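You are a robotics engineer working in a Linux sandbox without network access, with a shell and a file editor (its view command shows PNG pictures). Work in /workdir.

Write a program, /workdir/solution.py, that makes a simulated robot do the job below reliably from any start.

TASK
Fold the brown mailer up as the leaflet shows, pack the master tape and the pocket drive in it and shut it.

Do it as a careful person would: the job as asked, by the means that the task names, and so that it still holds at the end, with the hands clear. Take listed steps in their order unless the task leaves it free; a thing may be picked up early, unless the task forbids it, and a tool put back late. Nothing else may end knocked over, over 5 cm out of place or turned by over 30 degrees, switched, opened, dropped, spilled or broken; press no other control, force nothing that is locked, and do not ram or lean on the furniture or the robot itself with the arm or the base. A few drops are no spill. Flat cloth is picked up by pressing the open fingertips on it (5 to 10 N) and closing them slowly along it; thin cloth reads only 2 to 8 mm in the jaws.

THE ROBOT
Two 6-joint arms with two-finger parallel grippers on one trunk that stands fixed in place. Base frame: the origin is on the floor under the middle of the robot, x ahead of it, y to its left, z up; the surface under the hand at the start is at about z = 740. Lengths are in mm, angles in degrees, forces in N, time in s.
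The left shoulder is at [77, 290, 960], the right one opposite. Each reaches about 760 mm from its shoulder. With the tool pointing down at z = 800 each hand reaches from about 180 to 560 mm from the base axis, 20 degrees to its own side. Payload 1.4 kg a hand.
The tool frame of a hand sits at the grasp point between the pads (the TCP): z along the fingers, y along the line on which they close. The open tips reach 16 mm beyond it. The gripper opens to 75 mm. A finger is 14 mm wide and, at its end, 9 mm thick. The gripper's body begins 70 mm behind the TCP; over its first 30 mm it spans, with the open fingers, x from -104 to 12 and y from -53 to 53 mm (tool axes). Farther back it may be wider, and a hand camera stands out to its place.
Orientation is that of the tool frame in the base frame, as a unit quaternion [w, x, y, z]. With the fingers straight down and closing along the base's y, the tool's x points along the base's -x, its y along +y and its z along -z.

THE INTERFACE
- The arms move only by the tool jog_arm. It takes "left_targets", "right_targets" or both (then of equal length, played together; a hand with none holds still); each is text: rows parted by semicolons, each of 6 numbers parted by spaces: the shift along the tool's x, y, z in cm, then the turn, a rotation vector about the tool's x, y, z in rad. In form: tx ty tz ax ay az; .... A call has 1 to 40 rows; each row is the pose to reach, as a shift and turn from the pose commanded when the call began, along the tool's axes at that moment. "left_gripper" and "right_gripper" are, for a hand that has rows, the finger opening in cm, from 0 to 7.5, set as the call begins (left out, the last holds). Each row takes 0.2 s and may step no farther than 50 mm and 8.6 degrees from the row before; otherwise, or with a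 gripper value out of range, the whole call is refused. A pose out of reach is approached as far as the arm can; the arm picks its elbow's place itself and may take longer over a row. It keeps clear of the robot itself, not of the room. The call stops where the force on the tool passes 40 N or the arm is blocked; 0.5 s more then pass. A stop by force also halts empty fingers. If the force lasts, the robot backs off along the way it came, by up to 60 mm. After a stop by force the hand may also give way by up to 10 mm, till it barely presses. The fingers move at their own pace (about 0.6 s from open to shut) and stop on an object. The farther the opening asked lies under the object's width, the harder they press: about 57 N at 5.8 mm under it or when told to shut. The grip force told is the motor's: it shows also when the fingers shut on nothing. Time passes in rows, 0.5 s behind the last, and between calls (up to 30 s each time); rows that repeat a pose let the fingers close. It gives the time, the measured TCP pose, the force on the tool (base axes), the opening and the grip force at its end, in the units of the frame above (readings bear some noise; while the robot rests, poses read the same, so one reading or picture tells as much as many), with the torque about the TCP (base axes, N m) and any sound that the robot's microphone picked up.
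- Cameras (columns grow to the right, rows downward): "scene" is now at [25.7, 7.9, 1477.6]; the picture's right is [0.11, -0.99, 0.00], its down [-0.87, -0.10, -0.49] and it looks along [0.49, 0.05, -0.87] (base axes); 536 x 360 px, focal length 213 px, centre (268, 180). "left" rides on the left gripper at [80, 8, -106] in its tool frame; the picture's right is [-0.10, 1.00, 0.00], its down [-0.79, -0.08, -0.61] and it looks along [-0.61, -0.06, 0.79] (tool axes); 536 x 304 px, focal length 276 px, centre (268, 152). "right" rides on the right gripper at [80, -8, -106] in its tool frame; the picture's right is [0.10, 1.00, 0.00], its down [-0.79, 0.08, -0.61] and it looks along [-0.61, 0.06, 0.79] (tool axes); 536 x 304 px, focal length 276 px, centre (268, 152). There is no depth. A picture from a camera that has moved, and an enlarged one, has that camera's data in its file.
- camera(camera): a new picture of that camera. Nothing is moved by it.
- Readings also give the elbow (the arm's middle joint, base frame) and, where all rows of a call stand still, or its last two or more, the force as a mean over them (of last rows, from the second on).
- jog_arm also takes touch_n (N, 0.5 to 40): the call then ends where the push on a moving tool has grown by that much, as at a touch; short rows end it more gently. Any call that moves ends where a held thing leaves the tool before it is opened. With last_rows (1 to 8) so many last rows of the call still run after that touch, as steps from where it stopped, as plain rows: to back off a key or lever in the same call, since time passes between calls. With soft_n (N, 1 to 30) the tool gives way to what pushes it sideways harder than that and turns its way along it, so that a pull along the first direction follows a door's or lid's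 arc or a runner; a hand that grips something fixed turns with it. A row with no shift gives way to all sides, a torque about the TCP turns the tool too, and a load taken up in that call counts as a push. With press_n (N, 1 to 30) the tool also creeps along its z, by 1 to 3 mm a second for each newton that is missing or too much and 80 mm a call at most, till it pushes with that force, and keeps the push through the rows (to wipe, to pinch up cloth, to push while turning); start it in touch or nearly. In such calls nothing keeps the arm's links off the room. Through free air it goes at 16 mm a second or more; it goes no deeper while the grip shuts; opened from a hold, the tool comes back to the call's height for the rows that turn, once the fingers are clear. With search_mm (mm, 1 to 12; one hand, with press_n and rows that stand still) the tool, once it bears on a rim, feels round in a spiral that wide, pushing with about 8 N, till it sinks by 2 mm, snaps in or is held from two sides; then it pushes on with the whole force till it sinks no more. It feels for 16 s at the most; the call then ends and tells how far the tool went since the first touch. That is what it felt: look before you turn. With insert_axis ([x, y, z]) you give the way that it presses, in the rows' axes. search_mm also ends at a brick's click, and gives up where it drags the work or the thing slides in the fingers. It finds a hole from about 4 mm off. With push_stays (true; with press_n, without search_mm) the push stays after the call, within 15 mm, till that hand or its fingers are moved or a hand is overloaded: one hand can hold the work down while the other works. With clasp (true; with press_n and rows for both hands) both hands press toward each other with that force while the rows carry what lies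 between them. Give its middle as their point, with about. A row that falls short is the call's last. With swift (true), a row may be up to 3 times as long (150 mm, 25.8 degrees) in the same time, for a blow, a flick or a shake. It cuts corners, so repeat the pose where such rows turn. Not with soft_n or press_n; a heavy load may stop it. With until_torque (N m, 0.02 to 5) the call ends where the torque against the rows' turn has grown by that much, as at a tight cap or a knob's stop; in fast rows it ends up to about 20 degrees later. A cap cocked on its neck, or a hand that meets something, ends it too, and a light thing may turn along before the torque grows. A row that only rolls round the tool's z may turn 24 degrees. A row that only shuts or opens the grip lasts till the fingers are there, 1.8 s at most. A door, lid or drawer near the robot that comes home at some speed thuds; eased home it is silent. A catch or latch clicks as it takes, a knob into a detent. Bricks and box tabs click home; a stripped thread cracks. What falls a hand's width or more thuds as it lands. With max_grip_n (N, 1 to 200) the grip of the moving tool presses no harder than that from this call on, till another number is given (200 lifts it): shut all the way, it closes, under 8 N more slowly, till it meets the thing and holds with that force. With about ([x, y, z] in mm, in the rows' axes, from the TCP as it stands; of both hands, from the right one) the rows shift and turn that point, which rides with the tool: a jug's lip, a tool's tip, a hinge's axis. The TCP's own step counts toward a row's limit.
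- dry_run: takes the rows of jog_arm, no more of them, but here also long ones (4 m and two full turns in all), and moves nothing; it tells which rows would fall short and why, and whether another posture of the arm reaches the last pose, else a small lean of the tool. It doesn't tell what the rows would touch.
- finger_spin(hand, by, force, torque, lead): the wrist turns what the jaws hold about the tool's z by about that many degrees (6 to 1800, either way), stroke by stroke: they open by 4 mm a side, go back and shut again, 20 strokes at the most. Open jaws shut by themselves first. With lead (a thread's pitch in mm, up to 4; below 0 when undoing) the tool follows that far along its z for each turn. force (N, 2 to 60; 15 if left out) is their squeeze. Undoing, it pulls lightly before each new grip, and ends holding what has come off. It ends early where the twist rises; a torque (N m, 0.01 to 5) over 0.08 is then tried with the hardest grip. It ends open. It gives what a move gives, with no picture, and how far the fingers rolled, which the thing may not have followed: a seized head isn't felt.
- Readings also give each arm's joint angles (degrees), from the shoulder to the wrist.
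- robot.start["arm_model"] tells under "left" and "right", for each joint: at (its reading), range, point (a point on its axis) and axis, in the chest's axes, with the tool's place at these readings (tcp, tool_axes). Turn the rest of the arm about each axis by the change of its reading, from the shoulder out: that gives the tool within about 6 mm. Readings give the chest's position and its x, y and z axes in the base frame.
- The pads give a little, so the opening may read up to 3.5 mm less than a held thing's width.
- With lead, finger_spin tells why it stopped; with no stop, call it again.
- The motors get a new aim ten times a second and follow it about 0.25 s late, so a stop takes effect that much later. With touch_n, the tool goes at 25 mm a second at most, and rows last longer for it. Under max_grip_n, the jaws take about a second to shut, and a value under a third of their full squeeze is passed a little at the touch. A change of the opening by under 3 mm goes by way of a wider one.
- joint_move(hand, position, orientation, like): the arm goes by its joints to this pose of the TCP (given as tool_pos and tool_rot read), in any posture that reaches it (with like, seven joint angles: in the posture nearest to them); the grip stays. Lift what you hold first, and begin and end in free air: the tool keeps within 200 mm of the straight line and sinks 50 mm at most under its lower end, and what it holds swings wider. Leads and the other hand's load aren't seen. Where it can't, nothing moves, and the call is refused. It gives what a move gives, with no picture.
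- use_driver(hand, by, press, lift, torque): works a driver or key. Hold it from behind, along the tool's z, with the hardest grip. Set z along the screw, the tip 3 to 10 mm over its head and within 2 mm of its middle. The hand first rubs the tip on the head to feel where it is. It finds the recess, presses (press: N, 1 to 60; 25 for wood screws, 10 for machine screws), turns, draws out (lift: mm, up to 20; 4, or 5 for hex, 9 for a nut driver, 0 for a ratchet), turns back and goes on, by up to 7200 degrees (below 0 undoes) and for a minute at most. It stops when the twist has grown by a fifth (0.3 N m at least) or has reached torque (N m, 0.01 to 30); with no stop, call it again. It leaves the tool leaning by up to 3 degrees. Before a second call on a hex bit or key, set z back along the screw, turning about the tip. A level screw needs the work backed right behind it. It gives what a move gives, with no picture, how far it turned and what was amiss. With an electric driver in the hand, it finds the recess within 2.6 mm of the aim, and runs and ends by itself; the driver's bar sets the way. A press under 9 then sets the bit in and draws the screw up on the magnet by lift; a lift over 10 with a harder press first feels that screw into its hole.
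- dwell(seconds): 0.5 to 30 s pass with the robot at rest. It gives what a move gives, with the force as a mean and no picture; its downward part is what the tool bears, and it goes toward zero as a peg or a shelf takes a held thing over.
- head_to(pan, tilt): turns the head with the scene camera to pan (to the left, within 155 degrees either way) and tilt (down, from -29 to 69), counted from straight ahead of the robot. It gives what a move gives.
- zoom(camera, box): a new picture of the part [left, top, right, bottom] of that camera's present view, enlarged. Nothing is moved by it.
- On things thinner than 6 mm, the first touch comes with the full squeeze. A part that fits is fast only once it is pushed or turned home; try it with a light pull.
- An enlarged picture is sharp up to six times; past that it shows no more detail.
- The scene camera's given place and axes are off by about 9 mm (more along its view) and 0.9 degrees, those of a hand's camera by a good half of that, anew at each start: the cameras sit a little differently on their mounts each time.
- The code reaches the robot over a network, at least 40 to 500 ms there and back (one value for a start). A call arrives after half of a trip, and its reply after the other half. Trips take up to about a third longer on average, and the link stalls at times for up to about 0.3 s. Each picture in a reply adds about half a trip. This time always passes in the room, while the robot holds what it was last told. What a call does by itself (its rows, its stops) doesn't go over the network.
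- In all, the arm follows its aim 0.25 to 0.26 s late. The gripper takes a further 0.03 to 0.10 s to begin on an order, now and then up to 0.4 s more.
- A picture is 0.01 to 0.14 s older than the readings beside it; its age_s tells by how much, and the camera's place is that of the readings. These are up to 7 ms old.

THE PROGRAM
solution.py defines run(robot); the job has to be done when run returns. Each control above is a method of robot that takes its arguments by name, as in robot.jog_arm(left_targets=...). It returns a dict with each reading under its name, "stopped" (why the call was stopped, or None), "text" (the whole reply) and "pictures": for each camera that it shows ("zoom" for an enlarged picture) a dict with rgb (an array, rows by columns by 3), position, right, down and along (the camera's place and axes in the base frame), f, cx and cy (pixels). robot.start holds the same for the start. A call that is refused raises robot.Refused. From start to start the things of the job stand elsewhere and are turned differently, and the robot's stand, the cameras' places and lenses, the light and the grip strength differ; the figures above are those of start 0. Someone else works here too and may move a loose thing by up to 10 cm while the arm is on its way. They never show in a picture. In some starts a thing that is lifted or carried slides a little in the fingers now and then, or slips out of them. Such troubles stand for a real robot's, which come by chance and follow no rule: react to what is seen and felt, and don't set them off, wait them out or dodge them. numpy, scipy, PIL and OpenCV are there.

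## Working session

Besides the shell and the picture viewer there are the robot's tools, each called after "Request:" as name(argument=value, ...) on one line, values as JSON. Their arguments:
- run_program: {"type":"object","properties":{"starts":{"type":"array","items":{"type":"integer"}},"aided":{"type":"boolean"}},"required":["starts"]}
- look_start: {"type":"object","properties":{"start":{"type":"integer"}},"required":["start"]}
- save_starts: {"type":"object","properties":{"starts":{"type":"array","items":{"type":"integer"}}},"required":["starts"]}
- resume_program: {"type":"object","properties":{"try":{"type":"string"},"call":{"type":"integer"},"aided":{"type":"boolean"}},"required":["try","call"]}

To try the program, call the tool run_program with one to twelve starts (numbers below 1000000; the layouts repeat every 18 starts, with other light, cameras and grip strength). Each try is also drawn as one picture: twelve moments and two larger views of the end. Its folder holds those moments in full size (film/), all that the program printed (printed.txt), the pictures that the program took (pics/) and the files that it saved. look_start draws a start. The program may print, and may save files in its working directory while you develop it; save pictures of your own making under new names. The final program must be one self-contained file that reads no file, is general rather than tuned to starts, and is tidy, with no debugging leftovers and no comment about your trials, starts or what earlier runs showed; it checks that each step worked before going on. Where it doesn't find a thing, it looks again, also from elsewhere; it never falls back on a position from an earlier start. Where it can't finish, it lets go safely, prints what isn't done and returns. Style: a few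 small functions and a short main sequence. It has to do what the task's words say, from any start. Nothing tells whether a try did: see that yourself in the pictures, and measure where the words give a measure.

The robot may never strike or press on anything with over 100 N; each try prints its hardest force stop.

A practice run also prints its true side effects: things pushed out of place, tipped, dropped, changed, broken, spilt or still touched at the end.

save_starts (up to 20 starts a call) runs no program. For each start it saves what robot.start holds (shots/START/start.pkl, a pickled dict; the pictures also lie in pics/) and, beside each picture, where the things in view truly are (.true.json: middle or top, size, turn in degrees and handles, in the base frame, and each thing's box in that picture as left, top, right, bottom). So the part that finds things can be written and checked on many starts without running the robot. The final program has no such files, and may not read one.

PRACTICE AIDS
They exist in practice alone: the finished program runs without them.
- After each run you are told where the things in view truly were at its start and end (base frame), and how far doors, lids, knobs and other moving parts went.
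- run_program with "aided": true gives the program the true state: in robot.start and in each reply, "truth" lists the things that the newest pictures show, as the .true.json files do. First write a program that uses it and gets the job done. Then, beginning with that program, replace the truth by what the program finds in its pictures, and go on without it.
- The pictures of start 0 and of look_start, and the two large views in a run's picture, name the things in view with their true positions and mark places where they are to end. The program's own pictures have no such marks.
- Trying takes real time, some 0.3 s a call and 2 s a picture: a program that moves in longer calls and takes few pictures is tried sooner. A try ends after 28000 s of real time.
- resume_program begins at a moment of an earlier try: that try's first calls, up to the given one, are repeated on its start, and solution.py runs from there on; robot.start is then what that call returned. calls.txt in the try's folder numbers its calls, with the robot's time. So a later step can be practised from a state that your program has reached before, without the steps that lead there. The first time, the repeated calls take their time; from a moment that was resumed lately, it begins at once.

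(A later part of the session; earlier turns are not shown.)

```bash
cd /workdir; cat src/x_dev.py; cat dev/log.sh; ls runs | tail -20; ls loc dev
```

```text
# ---- development helpers (truth based)
import pickle
np.set_printoptions(precision=1, suppress=True, linewidth=200)
TRUTH, MARGIN, MARKS, CALLS = {}, {}, {}, [0]
def SIM(r): return type(r).__name__ == 'Sim'
import builtins
def print(*a): builtins.print(*a, file=LOG or None, flush=True)
LOG = None
VAR = 0
def say(*a): print(*a)
def ini(n): return ''.join(w[0] for w in n.split())
_note = Hands.note
def _dev_note(self, reply):
    CALLS[0] += 1
    for t in TRUTH.values(): t['old'] = 1
    for t in reply.get('truth') or []:
        TRUTH[t['name'].replace('brown mailer ', '')] = dict(t)
    self.last = reply if 'time_s' in reply else getattr(self, 'last', {})
    if reply.get('stopped'): print('STOPPED', reply['stopped'])
    for line in reply['text'].split('\n'):
        if not line.startswith(('time_s', 'left_', 'right_', 'chest', 'head pan', 'stops so', 'stopped', 'picture', 'left joints allow', 'right joints allow')) and line.strip() and not reply.get('pictures'): print('  TEXT#%d' % CALLS[0], line[:330])
    return _note(self, reply)
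Hands.note = _dev_note
def _dev_check(self, arm, q, miss):
    m = np.degrees(np.minimum(q - arm.limits[0], arm.limits[1] - q))
    if miss > 1 and miss >= MARGIN.get(arm.name, (0,))[0]: MARGIN[arm.name] = (round(miss), np.degrees(q).round().astype(int).tolist())
    if miss > 25: raise Failed('a pose is out of reach of the %s hand' % arm.name)
Hands.check = _dev_check
_loaded = Arm.loaded
def _dev_loaded(self, pose, push, q):
    out = _loaded(self, pose, push, q); t = np.degrees(self.forward(out[1])[1][:3].T @ push / 1000 / STIFFNESS)
    if np.abs(t).max() > 13.5: MARGIN['trail ' + self.name] = max(MARGIN.get('trail ' + self.name, 0), round(float(np.abs(t).max()), 1))
    return out
Arm.loaded = _dev_loaded
def tru(k):
    for n, t in TRUTH.items():
        if ini(n) == k and 'now' in t: return '%.0f%s' % (t['now'], '?' if 'old' in t else '')
    return '-'
def report(job, tag, names='', *sides):
    m = TRUTH.get('brown mailer'); r = job.robot
    s = '%-9s #%d t=%.0f ' % (tag, CALLS[0], job.hands.last.get('time_s', 0))
    if m: s += 'box %s %.0f/%s%s ' % (np.round(m['centre']).astype(int), m['yaw'], m['tilt'], '?' if 'old' in m else '')
    s += ' '.join('%s=%s' % (k, tru(k)) for k in names.split())
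    for side in sides:
        a = job.hands.arm[side]; s += ' %s %s F %s op %.1f' % (a.name[0].upper(), job.now(side).p, job.box.R.T @ a.force(), a.opening)
    if MARGIN: s += ' LIMIT %s' % MARGIN; MARGIN.clear()
    if SIM(r):
        if getattr(r, 'guard', (99,))[0] < 25: s += ' GUARD %.0f %s' % r.guard
        r.guard = (99, '')
        if r.hits: s += ' HITS ' + ', '.join('%s|%s %.0f' % (*k, v) for k, v in r.hits.items()); r.hits = {}
        if getattr(r, 'near', 0): s += ' NEAR ' + ' '.join('%s|%s' % k + ('' if k[0][2:] == 'f' else ':%.0f' % v) for k, v in sorted(r.near.items())); r.near = {}
        if getattr(r, 'showc', 0): s += ' C ' + ', '.join('%s|%s %.1f' % (*k, v) for k, v in r.contacts().items())
        if getattr(r, 'auto', 0): r.snap(tag)
    if not (SIM(r) and getattr(r, 'quiet', 0)): print(s)
def looked(job, picture=None):
    m = TRUTH.get('brown mailer')
    s = 'look      #%d fit %.2f box %s %.1f' % (CALLS[0], job.fit, job.box.p, job.box.yaw)
    if m and 'old' not in m: job.off = vec(*(job.box.p[:2] - m['centre'][:2]), job.box.p[2] - 740)
    if m: s += ' err %s %.1f tilt %s' % (job.box.p[:2] - m['centre'][:2], wrap(job.box.yaw - m['yaw']), m['tilt'])
    if not (SIM(job.robot) and getattr(job.robot, 'quiet', 0)): print(s, ' '.join('%s=%.0f(%s)' % (ini(n), a, tru(ini(n))) for n, a in job.angle.items() if abs(a) > 4))
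    if picture is not None:
        frames = picture.seen(job.panels()); im = np.uint8(picture.rgb[..., ::-1] * (.8 + .2 * picture.free[..., None]))
        for u, v in Edges(picture, frames).pixels(frames): im[int(round(v)) % 360, int(round(u)) % 536] = (0, 255, 0)
        cv2.imwrite('look%03d.png' % CALLS[0], im)
        pickle.dump((picture.rgb.astype(np.uint8), picture.free.astype(np.uint8), picture.camera.p, picture.camera.R, picture.f, picture.centre, job.box.p, job.box.R, job.angle, {k: dict(v) for k, v in TRUTH.items()}), open('look%03d.pkl' % CALLS[0], 'wb'))
_hinit = Hands.__init__
def _dev_init(self, robot):
    robot.start.setdefault('arm_model', MODEL)
    robot.start.setdefault('chest position', [0, 0, 960]); robot.start.setdefault('chest axes', np.eye(3))
    global LOG
    if not SIM(robot): LOG = open('log.txt', 'w')
    _hinit(self, robot); self.last = robot.start
Hands.__init__ = _dev_init
def shot(job, point=(0, 0, 30), rad=150):
    if not SIM(job.robot): job.scene_picture(job.box(vec(*point) + CUBE * (rad, rad, 0)))
def hshot(job, side):
    if not SIM(job.robot): keep(job, job.hand_picture(side), 'hand')
def _pack(v): return ('F', v.p.tolist(), v.R.tolist()) if isinstance(v, Frame) else ('A', v.tolist()) if isinstance(v, np.ndarray) else ('D', {k: _pack(x) for k, x in v.items()}) if isinstance(v, dict) else ('V', float(v) if isinstance(v, np.floating) else v)
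def _unpack(v): return Frame(*v[1:]) if v[0] == 'F' else np.array(v[1]) if v[0] == 'A' else {k: _unpack(x) for k, x in v[1].items()} if v[0] == 'D' else v[1]
def state(job):
    return _pack(dict(calls=CALLS[0], job={k: v for k, v in vars(job).items() if k not in ('robot', 'hands', 'scene', 'views', 'gripping', 'table')},
                      scene=job.scene and dict(camera=job.scene.camera, f=job.scene.f, centre=job.scene.centre),
                      arms={s: {k: getattr(a, k) for k in ('sent', 'aim', 'push', 'offset', 'shift', 'mount')} for s, a in job.hands.arm.items()}))
def mark(job, name):
    if SIM(job.robot): pickle.dump((job.robot.save(), state(job)), open(f'/workdir/loc/{name}.pkl', 'wb')); return
    MARKS[name] = state(job); pickle.dump(MARKS, open('marks.pkl', 'wb')); print('MARK', name, CALLS[0])
def resumed(robot, st):
    job = Job(robot); st = _unpack(st); vars(job).update(st['job']); CALLS[0] = st['calls']
    for s, d in st['arms'].items(): vars(job.hands.arm[s]).update(d)
    if st['scene']: job.scene = Picture.__new__(Picture); vars(job.scene).update(st['scene'])
    return job
def saw(job, picture, name, score, item):
    t = TRUTH.get(name); s = 'saw       #%d %s %.2f %s %.0f' % (CALLS[0], name, score, item.p, item.yaw)
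    if t: s += ' err %s %.0f tilt %s%s' % (item.p[:2] - t['centre'][:2], wrap(2 * (item.yaw - t['yaw'])) / 2, t['tilt'], '?' if 'old' in t else '')
    print(s); keep(job, picture, 'item')
def keep(job, picture, tag):
    if not SIM(job.robot): pickle.dump((picture.rgb.astype(np.uint8), picture.free.astype(np.uint8), picture.camera.p, picture.camera.R, picture.f, picture.centre, job.box.p, job.box.R, job.angle, {k: dict(v) for k, v in TRUTH.items()}), open('%s%03d.pkl' % (tag, CALLS[0]), 'wb'))
def start_up(robot):
    if STATE: return resumed(robot, STATE)
    if SIM(robot): return resume(robot, os.environ['M']) if 'M' in os.environ else fresh(robot)
    job = Job(robot)
    survey(job)
    look(job); keep(job, job.scene, 'scene')
    pickle.dump(vars(job.table), open('table.pkl', 'wb'))
    return job
def run(robot):
    job = None
    try: job = start_up(robot); main(job); print('DONE')
    except (Failed, robot.Refused) as e:
        print('GAVE UP', type(e).__name__, e)
        if job: withdraw(job)
#!/bin/bash
# usage: dev/log.sh RUN [grep -v pattern] [width]
for d in /workdir/runs/$1*; do echo "== $(basename $d)"; grep -Ev "^(view|calibrated|scene|away|MARK${2:+|$2})" $d/log.txt | sed -E 's/ +/ /g; s/\[ /[/g; s/box \[([0-9]+ -?[0-9]+) [0-9]+\]/[\1]/; s/ op -?0\.[0-9]//g; s/([0-9])\.[0-9]?([] ])/\1\2/g' | cut -c1-${3:-200}; done
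046_start66
046_start84
047_start102
047_start12
047_start30
047_start48
047_start66
047_start84
048_start0
048_start1
048_start11
048_start13
048_start15
048_start16
048_start2
048_start3
048_start4
048_start5
048_start8
048_start9
dev:
build.sh
e1.py
e10.py
e2.py
e3.py
e4.py
e5.py
e6.py
e7.py
e8.py
e9.py
ev.py
kin.py
log.sh
m1.py
m10.py
m11.py
m12.py
m13.py
m14.py
m15.py
m16.py
m17.py
m18.py
m2.py
m3.py
m4.py
m5.py
m6.py
m7.py
m8.py
m9.py
mk.sh
model.py
mot.py
names.py
pk.py
sheet.py
src047
src_v1
t1.py
t2.py
t3.py
t4.py
t5.py
t6.py
tb.py
top.py
true_poses.json
v.py
v1.py
v2.py
v3.py
v4.py
v5.py
v6.py
v7.py
v8.py
v9.py
vh.py

loc:
a1.py
a2.py
a3.py
a4.py
a5.py
a6.py
a7.py
back.pkl
back1.pkl
body.pkl
c1.py
c2.py
c3.py
c4.py
clear.py
ears.pkl
earsleft.pkl
earsright.pkl
front.pkl
g1.py
g2.py
g3.py
g4.py
guard.py
h.py
held.pkl
mk_ears.py
one.pkl
packed.pkl
sim.py
square.pkl
t0.py
t1.py
t2.py
tmp.pkl
tray.pkl
tuck.pkl
two.pkl
wings.pkl
```

```bash
cd /workdir; grep -h "short" runs/048*/log.txt runs/047*/log.txt | cut -c1-420 | head -40; cat loc/t2.py; cat loc/a4.py; cat loc/guard.py
```

```text
  TEXT#103 left hand out of reach, approached as far as the arm can: row 12 (row 12: the arm would meet the other arm; short by 4.0 mm and 0.0 degrees)
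  TEXT#49 left hand out of reach, approached as far as the arm can: row 19 (row 19: the arm would meet the robot's body; short by 14.0 mm and 3.0 degrees)
  TEXT#67 left hand out of reach, approached as far as the arm can: row 10 (row 10: the arm would meet the robot's body; short by 5.0 mm and 0.0 degrees)
  TEXT#68 left hand out of reach, approached as far as the arm can: row 1 (row 1: the arm would meet the robot's body; short by 3.0 mm and 0.0 degrees)
  TEXT#76 left hand out of reach, approached as far as the arm can: row 10 (row 10: the arm would meet the robot's body; short by 6.0 mm and 0.0 degrees)
  TEXT#77 left hand out of reach, approached as far as the arm can: row 1 (row 1: the arm would meet the robot's body; short by 3.0 mm and 0.0 degrees)
  TEXT#85 left hand out of reach, approached as far as the arm can: row 10 (row 10: the arm would meet the robot's body; short by 5.0 mm and 0.0 degrees)
  TEXT#86 left hand out of reach, approached as far as the arm can: row 1 (row 1: the arm would meet the robot's body; short by 4.0 mm and 0.0 degrees)
  TEXT#94 left hand out of reach, approached as far as the arm can: row 10 (row 10: the arm would meet the robot's body; short by 4.0 mm and 0.0 degrees)
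  TEXT#95 left hand out of reach, approached as far as the arm can: row 1 (row 1: the arm would meet the robot's body; short by 3.0 mm and 0.0 degrees)
  TEXT#103 left hand out of reach, approached as far as the arm can: row 10 (row 10: the arm would meet the robot's body; short by 4.0 mm and 0.0 degrees)
  TEXT#104 left hand out of reach, approached as far as the arm can: row 1 (row 1: the arm would meet the robot's body; short by 4.0 mm and 0.0 degrees)
  TEXT#112 left hand out of reach, approached as far as the arm can: row 10 (row 10: the arm would meet the robot's body; short by 4.0 mm and 0.0 degrees)
  TEXT#113 left hand out of reach, approached as far as the arm can: row 1 (row 1: the arm would meet the robot's body; short by 3.0 mm and 0.0 degrees)
  TEXT#121 left hand out of reach, approached as far as the arm can: row 10 (row 10: the arm would meet the robot's body; short by 5.0 mm and 0.0 degrees)
  TEXT#122 left hand out of reach, approached as far as the arm can: row 1 (row 1: the arm would meet the robot's body; short by 4.0 mm and 0.0 degrees)
  TEXT#130 left hand out of reach, approached as far as the arm can: row 10 (row 10: the arm would meet the robot's body; short by 4.0 mm and 0.0 degrees)
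  TEXT#131 left hand out of reach, approached as far as the arm can: row 1 (row 1: the arm would meet the robot's body; short by 4.0 mm and 0.0 degrees)
  TEXT#139 left hand out of reach, approached as far as the arm can: row 10 (row 10: the arm would meet the robot's body; short by 4.0 mm and 0.0 degrees)
  TEXT#140 left hand out of reach, approached as far as the arm can: row 1 (row 1: the arm would meet the robot's body; short by 4.0 mm and 0.0 degrees)
  TEXT#112 left hand out of reach, approached as far as the arm can: row 11 (row 11: the arm would meet the other arm; short by 4.0 mm and 0.0 degrees)
  TEXT#121 left hand out of reach, approached as far as the arm can: row 12 (row 12: the arm would meet the other arm; short by 13.0 mm and 1.0 degrees)
  TEXT#107 left hand out of reach, approached as far as the arm can: row 14 (row 14: the arm would meet the robot's body; short by 5.0 mm and 0.0 degrees)
  TEXT#107 left hand out of reach, approached as far as the arm can: row 15 (row 15: the arm would meet the robot's body; short by 4.0 mm and 1.0 degrees)
  TEXT#107 left hand out of reach, approached as far as the arm can: row 15 (row 15: the arm would meet the robot's body; short by 4.0 mm and 0.0 degrees)
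  TEXT#304 left hand out of reach, approached as far as the arm can: row 1 (row 1: the arm would meet the robot's body; short by 7.0 mm and 1.0 degrees)
  TEXT#412 left hand out of reach, approached as far as the arm can: row 4 (row 4: joint 4 at its end (1 is at the shoulder); short by 3.0 mm and 3.0 degrees)
  TEXT#101 left hand out of reach, approached as far as the arm can: row 15 (row 15: the arm would meet the robot's body; short by 4.0 mm and 1.0 degrees)
  TEXT#107 left hand out of reach, approached as far as the arm can: row 15 (row 15: the arm would meet the robot's body; short by 4.0 mm and 1.0 degrees)
exec(open('/workdir/loc/h.py').read())
import os
s=Sim(box=eval(os.environ.get("B","(365,12,-48)")),items=((430,-350,0),(540,-350,0)),mu_t=.42); s.auto=1; s.views=eval(os.environ.get("V","[(70,25,(0,30,80),520)]"))
exec(open(sys.argv[1]).read())
try: run(s)
finally: s.sheet()
def main(job):
    make_way(job, *NAME, high=True); report(job, 'high', '', 1, -1)
    for view in HAND_VIEWS:
        job.hands.move({1: [view]}, Frame((380, 0, job.box.p[2]), turn(Z, -90)), speed=220, grip=75); report(job, 'view', '', 1)
    make_way(job, *NAME); report(job, 'low', '', 1, -1)
    print(blank_place(job).p, tray_place(job).p, tray_place(job, 1).p, tray_place(job, -1).p)
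    clear_space(job)
    place_blank(job)
    attempt(job, 'raise the front wall', raise_front, lambda: job.angle['front wall'] > 74, {'front wall': (0, 100)}, 7)
    attempt(job, 'raise the back wall', raise_back, lambda: job.angle['back wall'] > 66, {'back wall': (0, 100), 'left lid wing': (0, 50)})
    place_tray(job)
"""Model of the robot's self-collision guard (commanded poses)."""
import numpy as np
_n=1500; _i=np.arange(_n)+.5; _z=1-2*_i/_n; _a=np.pi*(1+5**.5)*_i
DIRS=np.c_[np.sqrt(1-_z*_z)*np.cos(_a),np.sqrt(1-_z*_z)*np.sin(_a),_z].astype('f')
GP={'px': 33.0, 'py': 55.0, 'pz': 87.0, 'cx': 63.0, 'cy': 27.0, 'mr': 26.0, 'j5r': 39.0, 'j5l': 49.0, 'j4r': 23.0, 'j4l': 42.0, 'j4a': 74.0, 'j4b': 63.0, 'br': 37.0, 'fo': -7.0, 'fr': 36.0, 'cam': 14.0, 'cz': 90.0, 'm': -4.0}
def gparts(k,q,side,P=GP,op=0):
    from sim import boxv,cylv,rot
    R=np.eye(3);t=np.zeros(3);L=[]
    for pt,ax,a in zip(k.pt,k.ax,q-k.at):
        r=rot(ax,a); t=t+R@(pt-r@pt); R=R@r; L.append((R,t))
    W=lambda i,V:np.array(V)@L[i][0].T+L[i][1]; T=lambda V:W(5,np.array(V,float)@k.R0.T+k.tcp); o=op/2
    return {'carr':T(boxv(-44-P['cx'],-44+P['cx'],-P['cy']-o,P['cy']+o,-95,-P['cz'])),'plate':T(boxv(-44-P['px'],-44+P['px'],-P['py'],P['py'],-100,-P['pz'])),
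     'motor':T(cylv((-44,0,-100),(-44,0,-195),P['mr'])),'cam':T(boxv(85-P['cam'],85+P['cam'],8*side-P['cam'],8*side+P['cam'],-116-P['cam'],-116+P['cam'])),'stalk':T(boxv(0,75,8*side-5,8*side+5,-125,-115)),
     'fore':W(2,cylv(k.pt[2]+np.cross(k.ax[2],(k.pt[3]-k.pt[2])/252)*P['fo'],k.pt[3],P['fr'])),'j4':W(3,cylv(k.pt[3]-k.ax[3]*P['j4a'],k.pt[3]+k.ax[3]*P['j4b'],P['j4r'])),
     'j5':W(3,np.r_[cylv(k.pt[4],k.pt[4]-k.ax[4]*P['j5l']*np.sign(k.ax[4]@(k.pt[5]-k.pt[4])),P['j5r']),cylv(k.pt[3]-k.ax[3]*P['j4l'],k.pt[3]+k.ax[3]*P['j4l'],P['br'])])}
def gdist(kin,ql,qr,P=GP,ops=(0,0)):
    A=gparts(kin['left'],ql,1,P,ops[0]);B=gparts(kin['right'],qr,-1,P,ops[1])
    a=np.array([(v.astype('f')@DIRS.T).min(0) for v in A.values()]);b=np.array([(v.astype('f')@DIRS.T).max(0) for v in B.values()])
    D=(a[:,None]-b[None]).max(2); i,j=np.unravel_index(D.argmin(),D.shape)
    from sim import boxv
    best=(float(D[i,j])-P['m'],list(A)[i]+'/'+list(B)[j]); D2=np.r_[DIRS,np.eye(3),-np.eye(3)].astype('f'); bd=(boxv(-100,159,-320,320,794,878)@D2.T).max(0)
    for h,S in(('L',A),('R',B)):
        for n,v in S.items(): best=min(best,(float(((v.astype('f')@D2.T).min(0)-bd).max()),h+n+'/body'))
    return best
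```

```bash
cd /workdir; dev/log.sh 048_start3 'xxx' 230 | head -50; cat dev/true_poses.json | tr -d '\n ' | cut -c1-1500
```

```text
== 048_start3
 -4] rms 0.71
look #34 fit 0.91 box [303 93 741 ] 54 err [-7 -2] 0 tilt 0 
places [452 4 741 ] [381 25 741] [396 60 741] [381 25 741]
saw #36 master tape 0.80 [419 -135 741 ] -98 err [-3 1] 1 tilt 0
saw #36 pocket drive 0.78 [596 65 741 ] -10 err [-10 3] 2 tilt 0
STOPPED stopped in row 7 (right hand): the arm was blocked (hand on something outside); the commanded pose is now the measured one
look #45 fit 0.88 box [303 94 741 ] 54 err [-7 -2 ] 0 tilt 0 
saw #47 master tape 0.79 [419 -135 741 ] -98 err [-3 1] 1 tilt 0
saw #47 pocket drive 0.78 [575 13 741 ] -13 err [-7 3] 2 tilt 0
slid master tape #51 t=112 [311 96] 54/0 R [-154 -348 15] F [-0 -2 -6] LIMIT {'right': (237, [20.0, 118.0, 2.0, 88.0, 106.0, -68])}
look #54 fit 0.92 box [303 94 741 ] 54 err [-7 -2 ] 0 tilt 0 
saw #56 master tape 0.79 [501 -237 741 ] -98 err [-1 1] 1 tilt 0
saw #56 pocket drive 0.78 [575 13 741 ] -13 err [-7 3] 2 tilt 0
slid pocket drive #60 t=134 [311 96] 54/0 R [-39 -392 17] F [-2 -1 -6]
look #63 fit 0.90 box [303 94 741 ] 54 err [-7 -1] 0 tilt 0 
saw #65 master tape 0.79 [501 -237 741 ] -98 err [-1 1] 1 tilt 0
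saw #65 pocket drive 0.78 [606 -164 741 ] -17 err [-4 4] 2 tilt 0
 TEXT#67 left hand out of reach, approached as far as the arm can: row 10 (row 10: the arm would meet the robot's body; short by 5 mm and 0 degrees)
 TEXT#68 left hand out of reach, approached as far as the arm can: row 1 (row 1: the arm would meet the robot's body; short by 3 mm and 0 degrees)
dragged #69 t=156 [311 96] 54/0 R [-49 -108 128] F [11 9 -37] L [114 118 90] F [3 -5 -16]
look #74 fit 0.05 box [384 -5 741 ] 10 err [73 -101] -43 tilt 0 
look #75 fit 0.86 box [303 93 741 ] 54 err [-7 -2] 0 tilt 0 
 TEXT#76 left hand out of reach, approached as far as the arm can: row 10 (row 10: the arm would meet the robot's body; short by 6 mm and 0 degrees)
 TEXT#77 left hand out of reach, approached as far as the arm can: row 1 (row 1: the arm would meet the robot's body; short by 3 mm and 0 degrees)
dragged #78 t=186 [311 96] 54/0 R [-48 -111 130] F [11 9 -38] L [115 119 91] F [3 -6 -17 ]
look #83 fit 0.04 box [388 -7 741 ] 13 err [77 -103] -40 tilt 0 
look #84 fit 0.86 box [303 93 741 ] 54 err [-7 -2] 0 tilt 0 
 TEXT#85 left hand out of reach, approached as far as the arm can: row 10 (row 10: the arm would meet the robot's body; short by 5 mm and 0 degrees)
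 TEXT#86 left hand out of reach, approached as far as the arm can: row 1 (row 1: the arm would meet the robot's body; short by 4 mm and 0 degrees)
dragged #87 t=214 [311 96] 54/0 R [-49 -111 128] F [11 9 -38] L [114 117 90] F [3 -5 -16]
look #92 fit 0.05 box [384 -5 741 ] 11 err [73 -101] -43 tilt 0 
look #93 fit 0.86 box [303 93 741 ] 54 err [-7 -2] 0 tilt 0 
 TEXT#94 left hand out of reach, approached as far as the arm can: row 10 (row 10: the arm would meet the robot's body; short by 4 mm and 0 degrees)
 TEXT#95 left hand out of reach, approached as far as the arm can: row 1 (row 1: the arm would meet the robot's body; short by 3 mm and 0 degrees)
dragged #96 t=244 [311 96] 54/0 R [-48 -109 129] F [11 9 -37] L [116 119 89] F [3 -6 -16]
look #101 fit 0.05 box [388 -6 741 ] 13 err [77 -102] -40 tilt 0 
look #102 fit 0.86 box [303 93 741 ] 54 err [-7 -2] 0 tilt 0 
 TEXT#103 left hand out of reach, approached as far as the arm can: row 10 (row 10: the arm would meet the robot's body; short by 4 mm and 0 degrees)
 TEXT#104 left hand out of reach, approached as far as the arm can: row 1 (row 1: the arm would meet the robot's body; short by 4 mm and 0 degrees)
dragged #105 t=273 [311 96] 54/0 R [-51 -107 127] F [11 9 -38] L [112 116 89] F [3 -5 -16]
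look #110 fit 0.04 box [388 -7 741 ] 13 err [77 -103 ] -40 tilt 0 
look #111 fit 0.86 box [303 93 741 ] 54 err [-8 -2] 0 tilt 0 
 TEXT#112 left hand out of reach, approached as far as the arm can: row 10 (row 10: the arm would meet the robot's body; short by 4 mm and 0 degrees)
 TEXT#113 left hand out of reach, approached as far as the arm can: row 1 (row 1: the arm would meet the robot's body; short by 3 mm and 0 degrees)
dragged #114 t=304 [311 96] 54/0 R [-50 -109 128 ] F [11 9 -39] L [115 117 90] F [3 -6 -16]
look #119 fit 0.04 box [388 -6 741 ] 13 err [77 -102] -40 tilt 0 
look #120 fit 0.85 box [303 93 741 ] 54 err [-7 -2] 0 tilt 0 
 TEXT#121 left hand out of reach, approached as far as the arm can: row 10 (row 10: the arm would meet the robot's body; short by 5 mm and 0 degrees)
 TEXT#122 left hand out of reach, approached as far as the arm can: row 1 (row 1: the arm would meet the robot's body; short by 4 mm and 0 degrees)
[[475.7440996486274,82.98276938864741,-15.586955835231183],[296.2678934832918,112.92561635718256,177.83911126793552],[424.67060669031355,170.38548094167538,-146.19629374114527],[310.6611279116389,95.60023547892737,53.71589365870635],[279.57153080653177,91.5930700425466,-73.35474507340952],[426.37126385894203,33.77151920054927,-124.44901699215187],[357.10414296169625,152.58251601517506,-126.42764575807442],[436.1469430531079,99.24397324694895,4.355937886404232],[328.0266468502496,-67.64442429985786,-125.54618450569906],[417.38125733585645,42.72140398725752,-104.16222935966867],[430.24042927416906,67.76457576151006,-70.26720839970955],[358.0361661125371,8.875387570030266,-102.51154722652863],[378.0906749245212,2.200551487076215,-79.73029173988468],[320.1299163181875,-24.906651299932935,-100.7952903177542],[363.4478948968227,100.5077085948048,27.529631966086253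],[367.37722795520176,123.02741410625758,-21.772389250628354],[253.92708707423634,-24.25843668404566,-52.81170227391769],[396.91201603244883,154.13164764900472,-116.2885081441572]]
```

```bash
cd /workdir; cat loc/h.py; sed -n 1,200p loc/sim.py
```

```text
import sys,time,glob,pickle,os; sys.path.insert(0,'/workdir/loc')
import sim as SM
from sim import Sim
def _rd(s,stopped=None,_o=Sim.read):
    r=_o(s,stopped); r['chest position']=[0,0,960]; r['chest axes']=[[1,0,0],[0,1,0],[0,0,1]]; return r
Sim.read=_rd
MODEL=SM.MODEL; STATE=None
for f in ['a_core','b_model','c_see','d_table','m_job','x_dev','n_step']+[p[13:-3] for p in sorted(glob.glob('/workdir/src/[op]_*.py'))]: exec(compile(open(f'/workdir/src/{f}.py').read(),f,'exec'))
FLEX=0.
def look(job,unsure=None,reach=24):
    job.hands.note(job.robot.dwell(.3)); m=TRUTH['brown mailer']; job.box=Frame([*m['centre'][:2],740],turn(Z,m['yaw'])); job.angle={n:TRUTH[n]['now'] for n in job.angle}; job.fit=1; looked(job)
Job.hand_picture=lambda job,side: None
def resume(s,name):
    st,A=pickle.load(open(f'/workdir/loc/{name}.pkl','rb')); s.restore(st); return resumed(s,A)
def fresh(s):
    job=Job(s); look(job); return job
class FakeTable(Table):
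    def __init__(self, front=float(os.environ.get('FRONT', 200))):
        self.points = vec(450, 0, 740) + np.insert(np.mgrid[-700:701:CELL, -700:701:CELL], 2, 0, axis=0).T
        x, y = self.points[..., 0], self.points[..., 1]
        self.edge = np.float32(np.minimum(x - front, np.minimum(y + 470, 450 - y))); self.taken = (x > front + 450) & (np.abs(y) < 130) | (y < -515)
_jinit = Job.__init__
def _j(self, robot):
    _jinit(self, robot); self.table = FakeTable()
    if 'T' in os.environ: vars(self.table).update(pickle.load(open('/workdir/runs/048_start%s/table.pkl' % os.environ['T'], 'rb')))
Job.__init__ = _j
def _true_item(job, name):
    job.hands.note(job.robot.dwell(.1)); t = TRUTH[name]; return Frame(vec(*t['centre']) - ITEMS[name] * Z / 2, turn(Z, t['yaw']))
def see_items(job, names):
    make_way(job, 1, high=True); make_way(job, 1)
    for name in names: job.items[name] = _true_item(job, name)
def find_item(picture, name, near, reach, labelled=True):
    item = _true_item(JOB[0], name); return (.8 if np.linalg.norm((item.p - near)[:2]) < reach * 1.2 else .2), item
JOB = [None]
def _j2(self, robot): _j(self, robot); JOB[0] = self
Job.__init__ = _j2
Job.close_up = lambda job, *a: None
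"""My own rough MuJoCo stand-in for the robot and the mailer (design aid only)."""
import numpy as np, mujoco, cv2, os, sys
from scipy.spatial import ConvexHull
_d=os.path.dirname(os.path.abspath(__file__))
exec(open(_d+'/../dev/kin.py').read()); exec(open(_d+'/../dev/model.py').read())
def S(v,k=1e-3): return ' '.join('%.6g'%(x*k) for x in np.ravel(v))
def mir(P,sx=1,sy=1): return [(x*sx,y*sy) for x,y in P]
def rect(x0,x1,y0,y1): return [(x0,y0),(x1,y0),(x1,y1),(x0,y1)]
EAR=[(80,55),(123,55),(127,59),(127,94),(102,109),(80,110.4)]
WING=[(72,115),(79,116),(90,120.5),(99,126.5),(107,134),(116,145),(124,157),(124,187.5),(72,205.5)]
TUCK=[(67.5,212.3),(67.5,251),(65.5,259),(60,265),(52,267)]
PAN={'floor':(None,(0,0),None,0,[rect(-74,74,-51.5,51.5)]+[mir(r,s) for s in(1,-1) for r in(rect(74,83.3,11,51.5),rect(74,83.3,-51.5,-11),rect(78.8,83.3,-11,11))]),
 'front wall':('floor',(0,-51.5),(-1,0,0),160,[rect(-80,80,-102,-51.5),[(-80,-102),(-6,-102),(-11,-112.3),(-80,-112.3)],[(80,-102),(6,-102),(11,-112.3),(80,-112.3)]]),
 'back wall':('floor',(0,51.5),(1,0,0),160,[rect(-80,80,51.5,112.3)]),
 'lid':('back wall',(0,112.3),(1,0,0),144,[rect(-72,72,112.3,212.3)]),
 'tuck flap':('lid',(0,212.3),(1,0,0),135,[TUCK+mir(TUCK,-1)])}
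for n,s in(('right',1),('left',-1)):
    ax=(0,-s,0)
    PAN[n+' front ear']=('front wall',(80*s,0),ax,55,[mir(EAR,s,-1)])
    PAN[n+' back ear']=('back wall',(80*s,0),ax,55,[mir(EAR,s)])
    PAN[n+' lid wing']=('lid',(72*s,0),ax,90,[mir(WING,s)])
    PAN[n+' outer wall']=('floor',(83.3*s,0),ax,103,[mir([(83.3,-51.5),(89,-53),(144.3,-53),(144.3,53),(89,53),(83.3,51.5)],s)])
    PAN[n+' wall top']=(n+' outer wall',(144.3*s,0),ax,98,[mir(rect(144.3,151.1,-49,49),s)])
    PAN[n+' inner wall']=(n+' wall top',(151.1*s,0),ax,98,[mir([(151.1,-49),(209.5,-45.5),(209.5,45.5),(151.1,49)],s)])
def boxv(x0,x1,y0,y1,z0,z1): return np.array([(x,y,z) for x in(x0,x1) for y in(y0,y1) for z in(z0,z1)],float)
def cylv(a,b,r,n=10):
    a=np.array(a,float);b=np.array(b,float);d=(b-a)/np.linalg.norm(b-a);u=np.cross(d,[.3,.5,.8]);u/=np.linalg.norm(u);v=np.cross(d,u)
    return np.array([e+r*(np.cos(t)*u+np.sin(t)*v) for e in(a,b) for t in np.arange(n)*2*np.pi/n])
def finger(s,tt=8.):
    lay=lambda z,x0,x1,t,y0=0,c=0:[(x0,s*y0,z),(x1,s*y0,z),(x0+c,s*t,z),(x1-c*.3,s*t,z)]
    return [np.array(lay(16,-7,7,tt)+lay(-4,-24,7,9.5,0,4)),np.array(lay(-4,-24,6.5,9.5,.3,4)+lay(-42,-66,8,18,2,6)+lay(-62,-70,9,22,3,6)),np.array(lay(-42,-66,-40,18,2)+lay(-54,-100,-40,18,3)+lay(-70,-100,9,22,3))]
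def handv(side):
    return [np.r_[boxv(-104,12,-22,22,-100,-70),boxv(-80,-8,-53,53,-100,-74)],cylv((-44,0,-100),(-44,0,-195),30),boxv(70,100,8*side-13,8*side+13,-130,-102),boxv(0,75,8*side-5,8*side+5,-125,-115)]
from guard import gdist,DIRS
class Refused(Exception): pass
class Sim:
    Refused=Refused
    def __init__(s,box=(340,0,-90),seed=0,err=0.,mu_t=.5,mu_c=.4,mu_f=1.,items=((330,-300,0),(440,-300,0)),tt=8.,tab=1.5,kscale=1.):
        s.rng=rng=np.random.default_rng(seed); s.kin={h:Kin(MODEL[h]) for h in('left','right')}; s.meshes={}; s.tabF=tab
        def G(name,V,cls,rgb,extra=''):
            s.meshes[name]=np.array(V,float); return f'<geom name="{name}" type="mesh" mesh="{name}" class="{cls}" rgba="{S(rgb,1)} 1" {extra}/>'
        def panel(n):
            par,piv,ax,L,polys=PAN[n]
            g=''.join(G(f'{n}#{i}',[(x,y,z) for x,y in P for z in(-1.5,1.5)],'card',(.85,.65,.4)) for i,P in enumerate(polys))
            j='<freejoint name="floor"/>' if par is None else f'<joint name="{n}" pos="{S([*piv,0])}" axis="{S(ax,1)}" range="-3.0 3.05" armature="2e-5" damping="{.006*L/160}" frictionloss="{.028*L/160}" solimpfriction=".9999 .9999 .001" solreffriction=".004 1" stiffness="1"/>'
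            pos=f'pos="{S([box[0],box[1],741.55])}" euler="0 0 {np.radians(box[2])}"' if par is None else ''
            return f'<body name="{n}" {pos}>{j}{g}'+''.join(panel(c) for c in PAN if PAN[c][0]==n)+'</body>'
        arms='';act='';eq=''
        for h,k in s.kin.items():
            side=1 if h=='left' else -1; T=lambda V:np.array(V)@k.R0.T+k.tcp; x=''
            for i,(m,c) in enumerate(zip((.3,1.4,1.,.47,.4,.5),(k.pt[1],(k.pt[1]+k.pt[2])/2,(k.pt[2]+k.pt[3])/2,k.pt[3],k.pt[5],T([-44,0,-90])))):
                x+=f'<body name="{h}{i}" gravcomp="1"><inertial pos="{S(c)}" mass="{m}" diaginertia="{S([m*.002]*3,1)}"/><joint name="{h}{i}" pos="{S(k.pt[i])}" axis="{S(k.ax[i],1)}" ref="{k.at[i]}" range="{S(k.rng[i]+[-.03,.03],1)}" armature="{.032 if i<3 else .002}" frictionloss="{.6 if i<3 else .08}" damping="{5 if i<3 else 1}" solimpfriction=".999 .999 .001"/>'
                act+=f'<position name="{h}{i}" joint="{h}{i}" kp="{KP[i]}"/>'
                if i==2: x+=G(f'{h} forearm',cylv(k.pt[2],k.pt[3],32),h,(.9,.9,.9))
                if i==3: x+=G(f'{h} j4',cylv(k.pt[3]-k.ax[3]*55,k.pt[3]+k.ax[3]*55,28),h,(.3,.3,.3))+G(f'{h} j5',cylv(k.pt[4],k.pt[4]-k.ax[4]*55*np.sign(k.ax[4]@(k.pt[5]-k.pt[4])),30),h,(.3,.3,.3))
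            x+=''.join(G(f'{h} '+nm,T(V),h,(.35,.35,.4)) for nm,V in zip(('body','motor','camera','stalk'),handv(side)))
            for f in(1,-1):
                x+=f'<body name="{h} f{f}" gravcomp="1"><inertial pos="{S(k.tcp)}" mass=".05" diaginertia="1e-4 1e-4 1e-4"/><joint name="{h} f{f}" type="slide" axis="{S(k.R0[:,1]*f,1)}" range="0 .0375" armature="1" damping="100" solreflimit=".004 1" solimplimit=".99 .999 .001"/>'+''.join(G(f'{h} finger{f}#{i}',T(V),h,(.3,.4,.6) if h=='left' else (.6,.35,.35),f'priority="1" friction="{mu_f} .003 .0001"') for i,V in enumerate(finger(f,tt)))+'</body>'
            act+=f'<position name="{h} g" joint="{h} f1" kp="40000" forcerange="-114 114"/>'; eq+=f'<joint joint1="{h} f1" joint2="{h} f-1" solref=".004 1" solimp=".99 .999 .001"/>'
            arms+=x+'</body>'*6
        its=''.join(f'<body name="{n}" pos="{S([p[0],p[1],740.1+d[2]/2])}" euler="0 0 {np.radians(p[2])}"><freejoint name="{n}"/>'+G(n,boxv(*np.ravel([(-a/2,a/2) for a in d])),'item',c,f'mass="{m}"')+'</body>' for (n,d,c,m),p in zip((('master tape',(80,58,17),(.9,.3,.3),.05),('pocket drive',(88,46,16),(.2,.3,.9),.07)),items))
        card=panel('floor')
        xml=f'''<mujoco><compiler angle="radian"/><option timestep=".002" integrator="implicitfast" cone="elliptic" impratio="10" noslip_iterations="0"><flag multiccd="enable"/></option>
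<default><geom solref=".004 1" solimp=".99 .999 .0005"/><default class="card"><geom density="170" friction="{mu_c}" contype="1" conaffinity="15"/></default><default class="item"><geom friction=".4" contype="1" conaffinity="15"/></default>
<default class="left"><geom contype="2" conaffinity="13" friction=".6"/></default><default class="right"><geom contype="4" conaffinity="11" friction=".6"/></default></default>
<asset>{"".join(f'<mesh name="{n}" vertex="{S(V)}"/>' for n,V in s.meshes.items())}</asset>
<worldbody><geom name="table" type="plane" size="2 2 .1" pos="0 0 .74" friction="{mu_t}" contype="8" conaffinity="7"/>{card}{its}{arms}</worldbody><equality>{eq}</equality><actuator>{act}</actuator></mujoco>'''
        s.m=m=mujoco.MjModel.from_xml_string(xml); s.d=d=mujoco.MjData(m)
        s.H=[n for n in PAN if n!='floor']; s.hj=np.array([m.joint(n).id for n in s.H]); s.hq=m.jnt_qposadr[s.hj]; s.hv=m.jnt_dofadr[s.hj]
        s.L=np.array([PAN[n][3] for n in s.H])/160.*kscale; s.mx=np.zeros(len(s.H)); s.rest=np.zeros(len(s.H)); s.latched={'left':False,'right':False}
        s.aq={h:np.array([m.joint(f'{h}{i}').qposadr[0] for i in range(6)]) for h in s.kin}; s.ac={h:np.array([m.actuator(f'{h}{i}').id for i in range(6)]) for h in s.kin}
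        s.off={h:np.radians(rng.normal(size=6)*[.3,.3,.3,1.5,1.5,1.5])*err for h in s.kin}
        s.aim={};s.cmd={};s.grip={h:75. for h in s.kin};s.g=dict(s.grip);s.gmax={h:57. for h in s.kin}
        for h,k in s.kin.items():
            s.cmd[h]=(np.array([300,200 if h=='left' else -200,960.]),np.diag([-1,1,-1.])); q,_=k.ik(*s.cmd[h],np.radians([30,10,90,75,90,30])); s.aim[h]=q
            d.qpos[s.aq[h]]=q+s.off[h]; d.ctrl[s.ac[h]]=q+s.off[h]
            for f in(1,-1): d.joint(f'{h} f{f}').qpos=.0375
        s.faces={}; s.film=[]; s.filmdt=None; s.nextfilm=0; s.sound=[]; s.hits={}; s.views=None; s.maxF=0
        s.wait(.1); s.start=s.read(); s.start['arm_model']=MODEL
    def creases(s):
        a=s.d.qpos[s.hq]; s.mx=np.maximum(s.mx,np.abs(a))
        s.cr=getattr(s,'cr',0*a); s.cr+=(.05*s.mx-s.cr)*.002*(np.abs(a)>s.mx-.14)*(s.mx>.5)
        w=np.radians(np.minimum(np.maximum(np.degrees(s.mx),16),16.8+.32*np.degrees(s.mx)))-s.cr
        Mp=np.interp(np.degrees(s.mx),[0,30,90,140],[.25,.25,.21,.235])-.056; k=np.minimum(1.5,Mp/np.maximum(np.minimum(s.mx,w),1e-3)); w=w+.028/k
        s.rest=np.clip(s.rest,a-w,a+w)
        s.m.jnt_stiffness[s.hj]=k*s.L; s.m.qpos_spring[s.hq]=s.rest
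    def tabs(s):
        d=s.d; fl=d.body('floor'); R=fl.xmat.reshape(3,3); d.qfrc_applied[:]=0
        for n,sg in(('left',-1),('right',1)):
            b=d.body(n+' inner wall'); P=b.xpos+b.xmat.reshape(3,3)@[.2115*sg,0,0]; p=R.T@(P-fl.xpos)*1000; x=p[0]*sg; F=0
            Fz=0
            if p[2]<2 and 74.8<x<85 and not s.latched[n]: s.latched[n]=True; s.sound.append('click')
            if s.latched[n]:
                for k in(' outer wall',' wall top',' inner wall'): i=s.H.index(n+k); s.m.jnt_stiffness[s.hj[i]]=4; s.m.qpos_spring[s.hq[i]]=np.pi/2
    def wait(s,t):
        m,d=s.m,s.d
        for _ in range(int(round(t/.008))):
            for h in s.kin:
                d.ctrl[s.ac[h]]+=(s.aim[h]+s.off[h]-d.ctrl[s.ac[h]])*.008/.13
                s.g[h]+=np.clip(s.grip[h]-s.g[h],-1,1); a=m.actuator(h+' g'); d.ctrl[a.id]=(s.g[h] if s.g[h]>.1 else -6)/2000; a.forcerange=[-2*s.gmax[h],2*s.gmax[h]]
            s.creases(); s.tabs(); mujoco.mj_step(m,d,4)
            if s.filmdt and d.time>=s.nextfilm: s.nextfilm=d.time+s.filmdt; s.snap()
        s.note_hits()
    def contacts(s,minF=.15,skip=True):
        out={}; f=np.zeros(6)
        for i in range(s.d.ncon):
            c=s.d.contact[i]; a,b=sorted(s.m.geom(g).name for g in c.geom); mujoco.mj_contactForce(s.m,s.d,i,f)
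            if skip and 'table' in(a,b) and not any(w in a+b for w in('finger','camera','body')): continue
            sh=lambda n:n if 'finger' in n else n.split('#')[0]
            out[sh(a),sh(b)]=out.get((sh(a),sh(b)),0)+f[0]
        return {k:round(v,1) for k,v in out.items() if v>minF}
    def note_hits(s):
        for (a,b),v in s.contacts(.3).items():
            if any(w in a+'|'+b for w in('camera','stalk','body','motor',' j4',' j5','forearm')) or ('finger' in a and 'finger' in b): s.hits[a,b]=max(s.hits.get((a,b),0),v)
    def watch(s):
        W={}
        for name,V in s.meshes.items():
            b=s.d.body(int(s.m.geom(name).bodyid[0])); k=name.split('#')[0]
            k=''.join(w[0] for w in k.split()) if k in PAN and k!='floor' else name.replace('left ','L.').replace('right ','R.') if name[:5] in('left ','right') and k not in PAN else k
            W.setdefault(k,[]).append(V@b.xmat.reshape(3,3).T+b.xpos*1000)
        W['plate']=[boxv(22,178,-400,400,847,853)]
        for h,side in(('left','L'),('right','R')): W[side+'.j4']=[np.concatenate(W[side+'.j4']).mean(0)+(np.concatenate(W[side+'.j4'])-np.concatenate(W[side+'.j4']).mean(0))*1.15]
        P={k:np.float32(np.concatenate(v))@DIRS.T for k,v in W.items()}; hs=[k for k in P if k[1:2]=='.']; cs=[k for k in P if k not in hs]
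        D=(np.array([P[k].min(0) for k in hs])[:,None]-np.array([P[k].max(0) for k in cs])[None]).max(2); near=s.__dict__.setdefault('near',{})
        for i,h in enumerate(hs):
            fin='finger' in h; key=h[:2]+('f' if fin else h[2:])
            for j,c in enumerate(cs):
                if D[i,j]<(25 if c=='plate' else 3 if fin else 14) and not(fin and c=='floor'): near[key,c]=min(near.get((key,c),99),D[i,j])
            z=np.concatenate(W[h])[:,2].min()-740
            if not fin and z<14: near[key,'table']=min(near.get((key,'table'),99),z)
    def opening(s,h): return float(s.d.joint(h+' f1').qpos[0]+s.d.joint(h+' f-1').qpos[0])*1000
    def true_tool(s,h): return s.kin[h].fk(s.d.qpos[s.aq[h]])
    def box(s): b=s.d.body('floor'); return b.xpos*1000,b.xmat.reshape(3,3).copy()
    def angles(s): return dict(zip(s.H,np.degrees(s.d.qpos[s.hq])))
    def truth(s):
        T=[]
        for n,b in(('brown mailer','floor'),('master tape',)*2,('pocket drive',)*2):
            b=s.d.body(b);R=b.xmat.reshape(3,3); T.append(dict(name=n,centre=(b.xpos*1000).round(1).tolist(),yaw=round(float(np.degrees(np.arctan2(R[1,0],R[0,0]))),1),tilt=round(float(np.degrees(np.arccos(min(1,R[2,2])))))))
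        return T+[dict(name='brown mailer '+n,now=round(float(a),1)) for n,a in s.angles().items()]
    def F(s,h):
        k=s.kin[h]; q=s.d.qpos[s.aq[h]]; w=np.array([1,1,1,6,6,6.])
        return -np.linalg.lstsq(jac(k,q,np.zeros(3)).T*w[:,None],KP*(s.d.ctrl[s.ac[h]]-q)*w,rcond=None)[0]
    def read(s,stopped=None):
        r=dict(time_s=s.d.time,stopped=stopped,text='sound: '+' '.join(s.sound) if s.sound else '',truth=s.truth(),pictures={}); s.sound=[]
        for h,k in s.kin.items():
            q=s.d.qpos[s.aq[h]]-s.off[h]; p,R=k.fk(q)
            r.update({h+'_tool_pos':p.tolist(),h+'_tool_rot':R2q(R),h+'_contact_force':s.F(h).round(1).tolist(),h+'_opening':round(s.opening(h),1),h+'_grasp_force':abs(float(s.d.actuator(h+' g').force[0]))/2,h+'_joint angles':np.degrees(np.insert(q,2,0)).tolist()})
        return r
    def jog_arm(s,**a):
        s.wait(.12); rows={}
        for h in s.kin:
            if h+'_targets' in a:
                v=np.array([[float(x) for x in r.split()] for r in a[h+'_targets'].split(';')]); p0,R0=s.cmd[h]
                rows[h]=[(p0+R0@r[:3]*10,R0@rv(r[3:])) for r in v]; assert len(v)<=40
                for (p,R),(p2,R2) in zip([s.cmd[h]]+rows[h],rows[h]):
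                    if np.linalg.norm(p2-p)>50.01 or np.linalg.norm(log(R.T@R2))>.1502: raise Refused('step')
                if h+'_gripper' in a: s.grip[h]=a[h+'_gripper']*10
                if 'max_grip_n' in a: s.gmax[h]=min(57,a['max_grip_n'])
        for i in range(max(map(len,rows.values()))):
            p0=dict(s.cmd)
            for t in(.5,1):
                for h,v in rows.items():
                    (pa,Ra),(pb,Rb)=p0[h],v[i]; s.cmd[h]=(pa+(pb-pa)*t,Ra@rv(log(Ra.T@Rb)*t)); s.aim[h],_=s.kin[h].ik(*s.cmd[h],s.aim[h])
                s.wait(.1)
                if t==1:
                    s.watch()
                    g=gdist(s.kin,s.aim['left'],s.aim['right']); s.guard=min(getattr(s,'guard',(99,'')),g)
                for h in rows:
                    f=np.linalg.norm(s.F(h)); s.maxF=max(s.maxF,f)
                    if f>45:
                        for g in rows: s.aim[g]=s.d.qpos[s.aq[g]]-s.off[g]; s.cmd[g]=s.kin[g].fk(s.aim[g])
                        s.wait(.5); return s.read('force')
        s.wait(1.1 if '0 0 0 0 0 0' in map(str,a.values()) else .5); return s.read()
    def dwell(s,seconds):
        s.wait(min(seconds,1))
        for _ in range(int(max(0,seconds-1)/.008)): s.creases()
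        return s.read()
    def joint_move(s,hand,position,orientation,like=None):
        from scipy.spatial.transform import Rotation
        h=hand; w,x,y,z=orientation; s.cmd[h]=(np.array(position,float),Rotation.from_quat([x,y,z,w]).as_matrix()); q0=s.aim[h]; q,_=s.kin[h].ik(*s.cmd[h],q0)
        for t in np.linspace(0,1,10): s.aim[h]=q0+(q-q0)*t; s.wait(.1)
        s.wait(.4); return s.read()
    def camera(s,camera): r=s.read(); r['pictures'][camera]=None; return r
    def zoom(s,camera,box): r=s.read(); r['pictures']['zoom']=None; return r
    def save(s):
        import copy
        return copy.deepcopy((s.d.qpos,s.d.qvel,s.d.ctrl,s.d.time,s.mx,s.rest,s.aim,s.cmd,s.grip,s.g,s.gmax,s.latched,s.cr))
    def restore(s,st):
        import copy
        qp,qv,ct,s.d.time,s.mx,s.rest,s.aim,s.cmd,s.grip,s.g,s.gmax,s.latched,*cr=copy.deepcopy(st); s.cr=cr[0] if cr else 0*s.mx; s.d.qpos[:]=qp;s.d.qvel[:]=qv;s.d.ctrl[:]=ct; s.wait(.02); s.start=s.read(); s.start['arm_model']=MODEL
    def preset(s,**mx):
        """name=(max angle reached[, present angle]); names by initials"""
        for i,n in enumerate(s.H):
            v=mx.get(''.join(w[0] for w in n.split()))
            if v is None: continue
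            v=np.ravel(v); s.mx[i]=np.radians(v[0]); s.cr[i]=.05*s.mx[i]; u=max(0,.73*v[0]-16.8); s.rest[i]=np.radians(max(0,u-.16*(v[0]-u))); s.d.qpos[s.hq[i]]=np.radians(v[1] if len(v)>1 else u)
        s.wait(.2); s.start=s.read(); s.start['arm_model']=MODEL
    def render(s,az,el,at=(0,0,50),span=380,W=400,Hh=300):
        """az 0: seen from the box's front"""
        o,B=s.box(); yaw=np.arctan2(B[1,0],B[0,0]); B=rot((0,0,1),yaw); a,e=np.radians([az,el])
```

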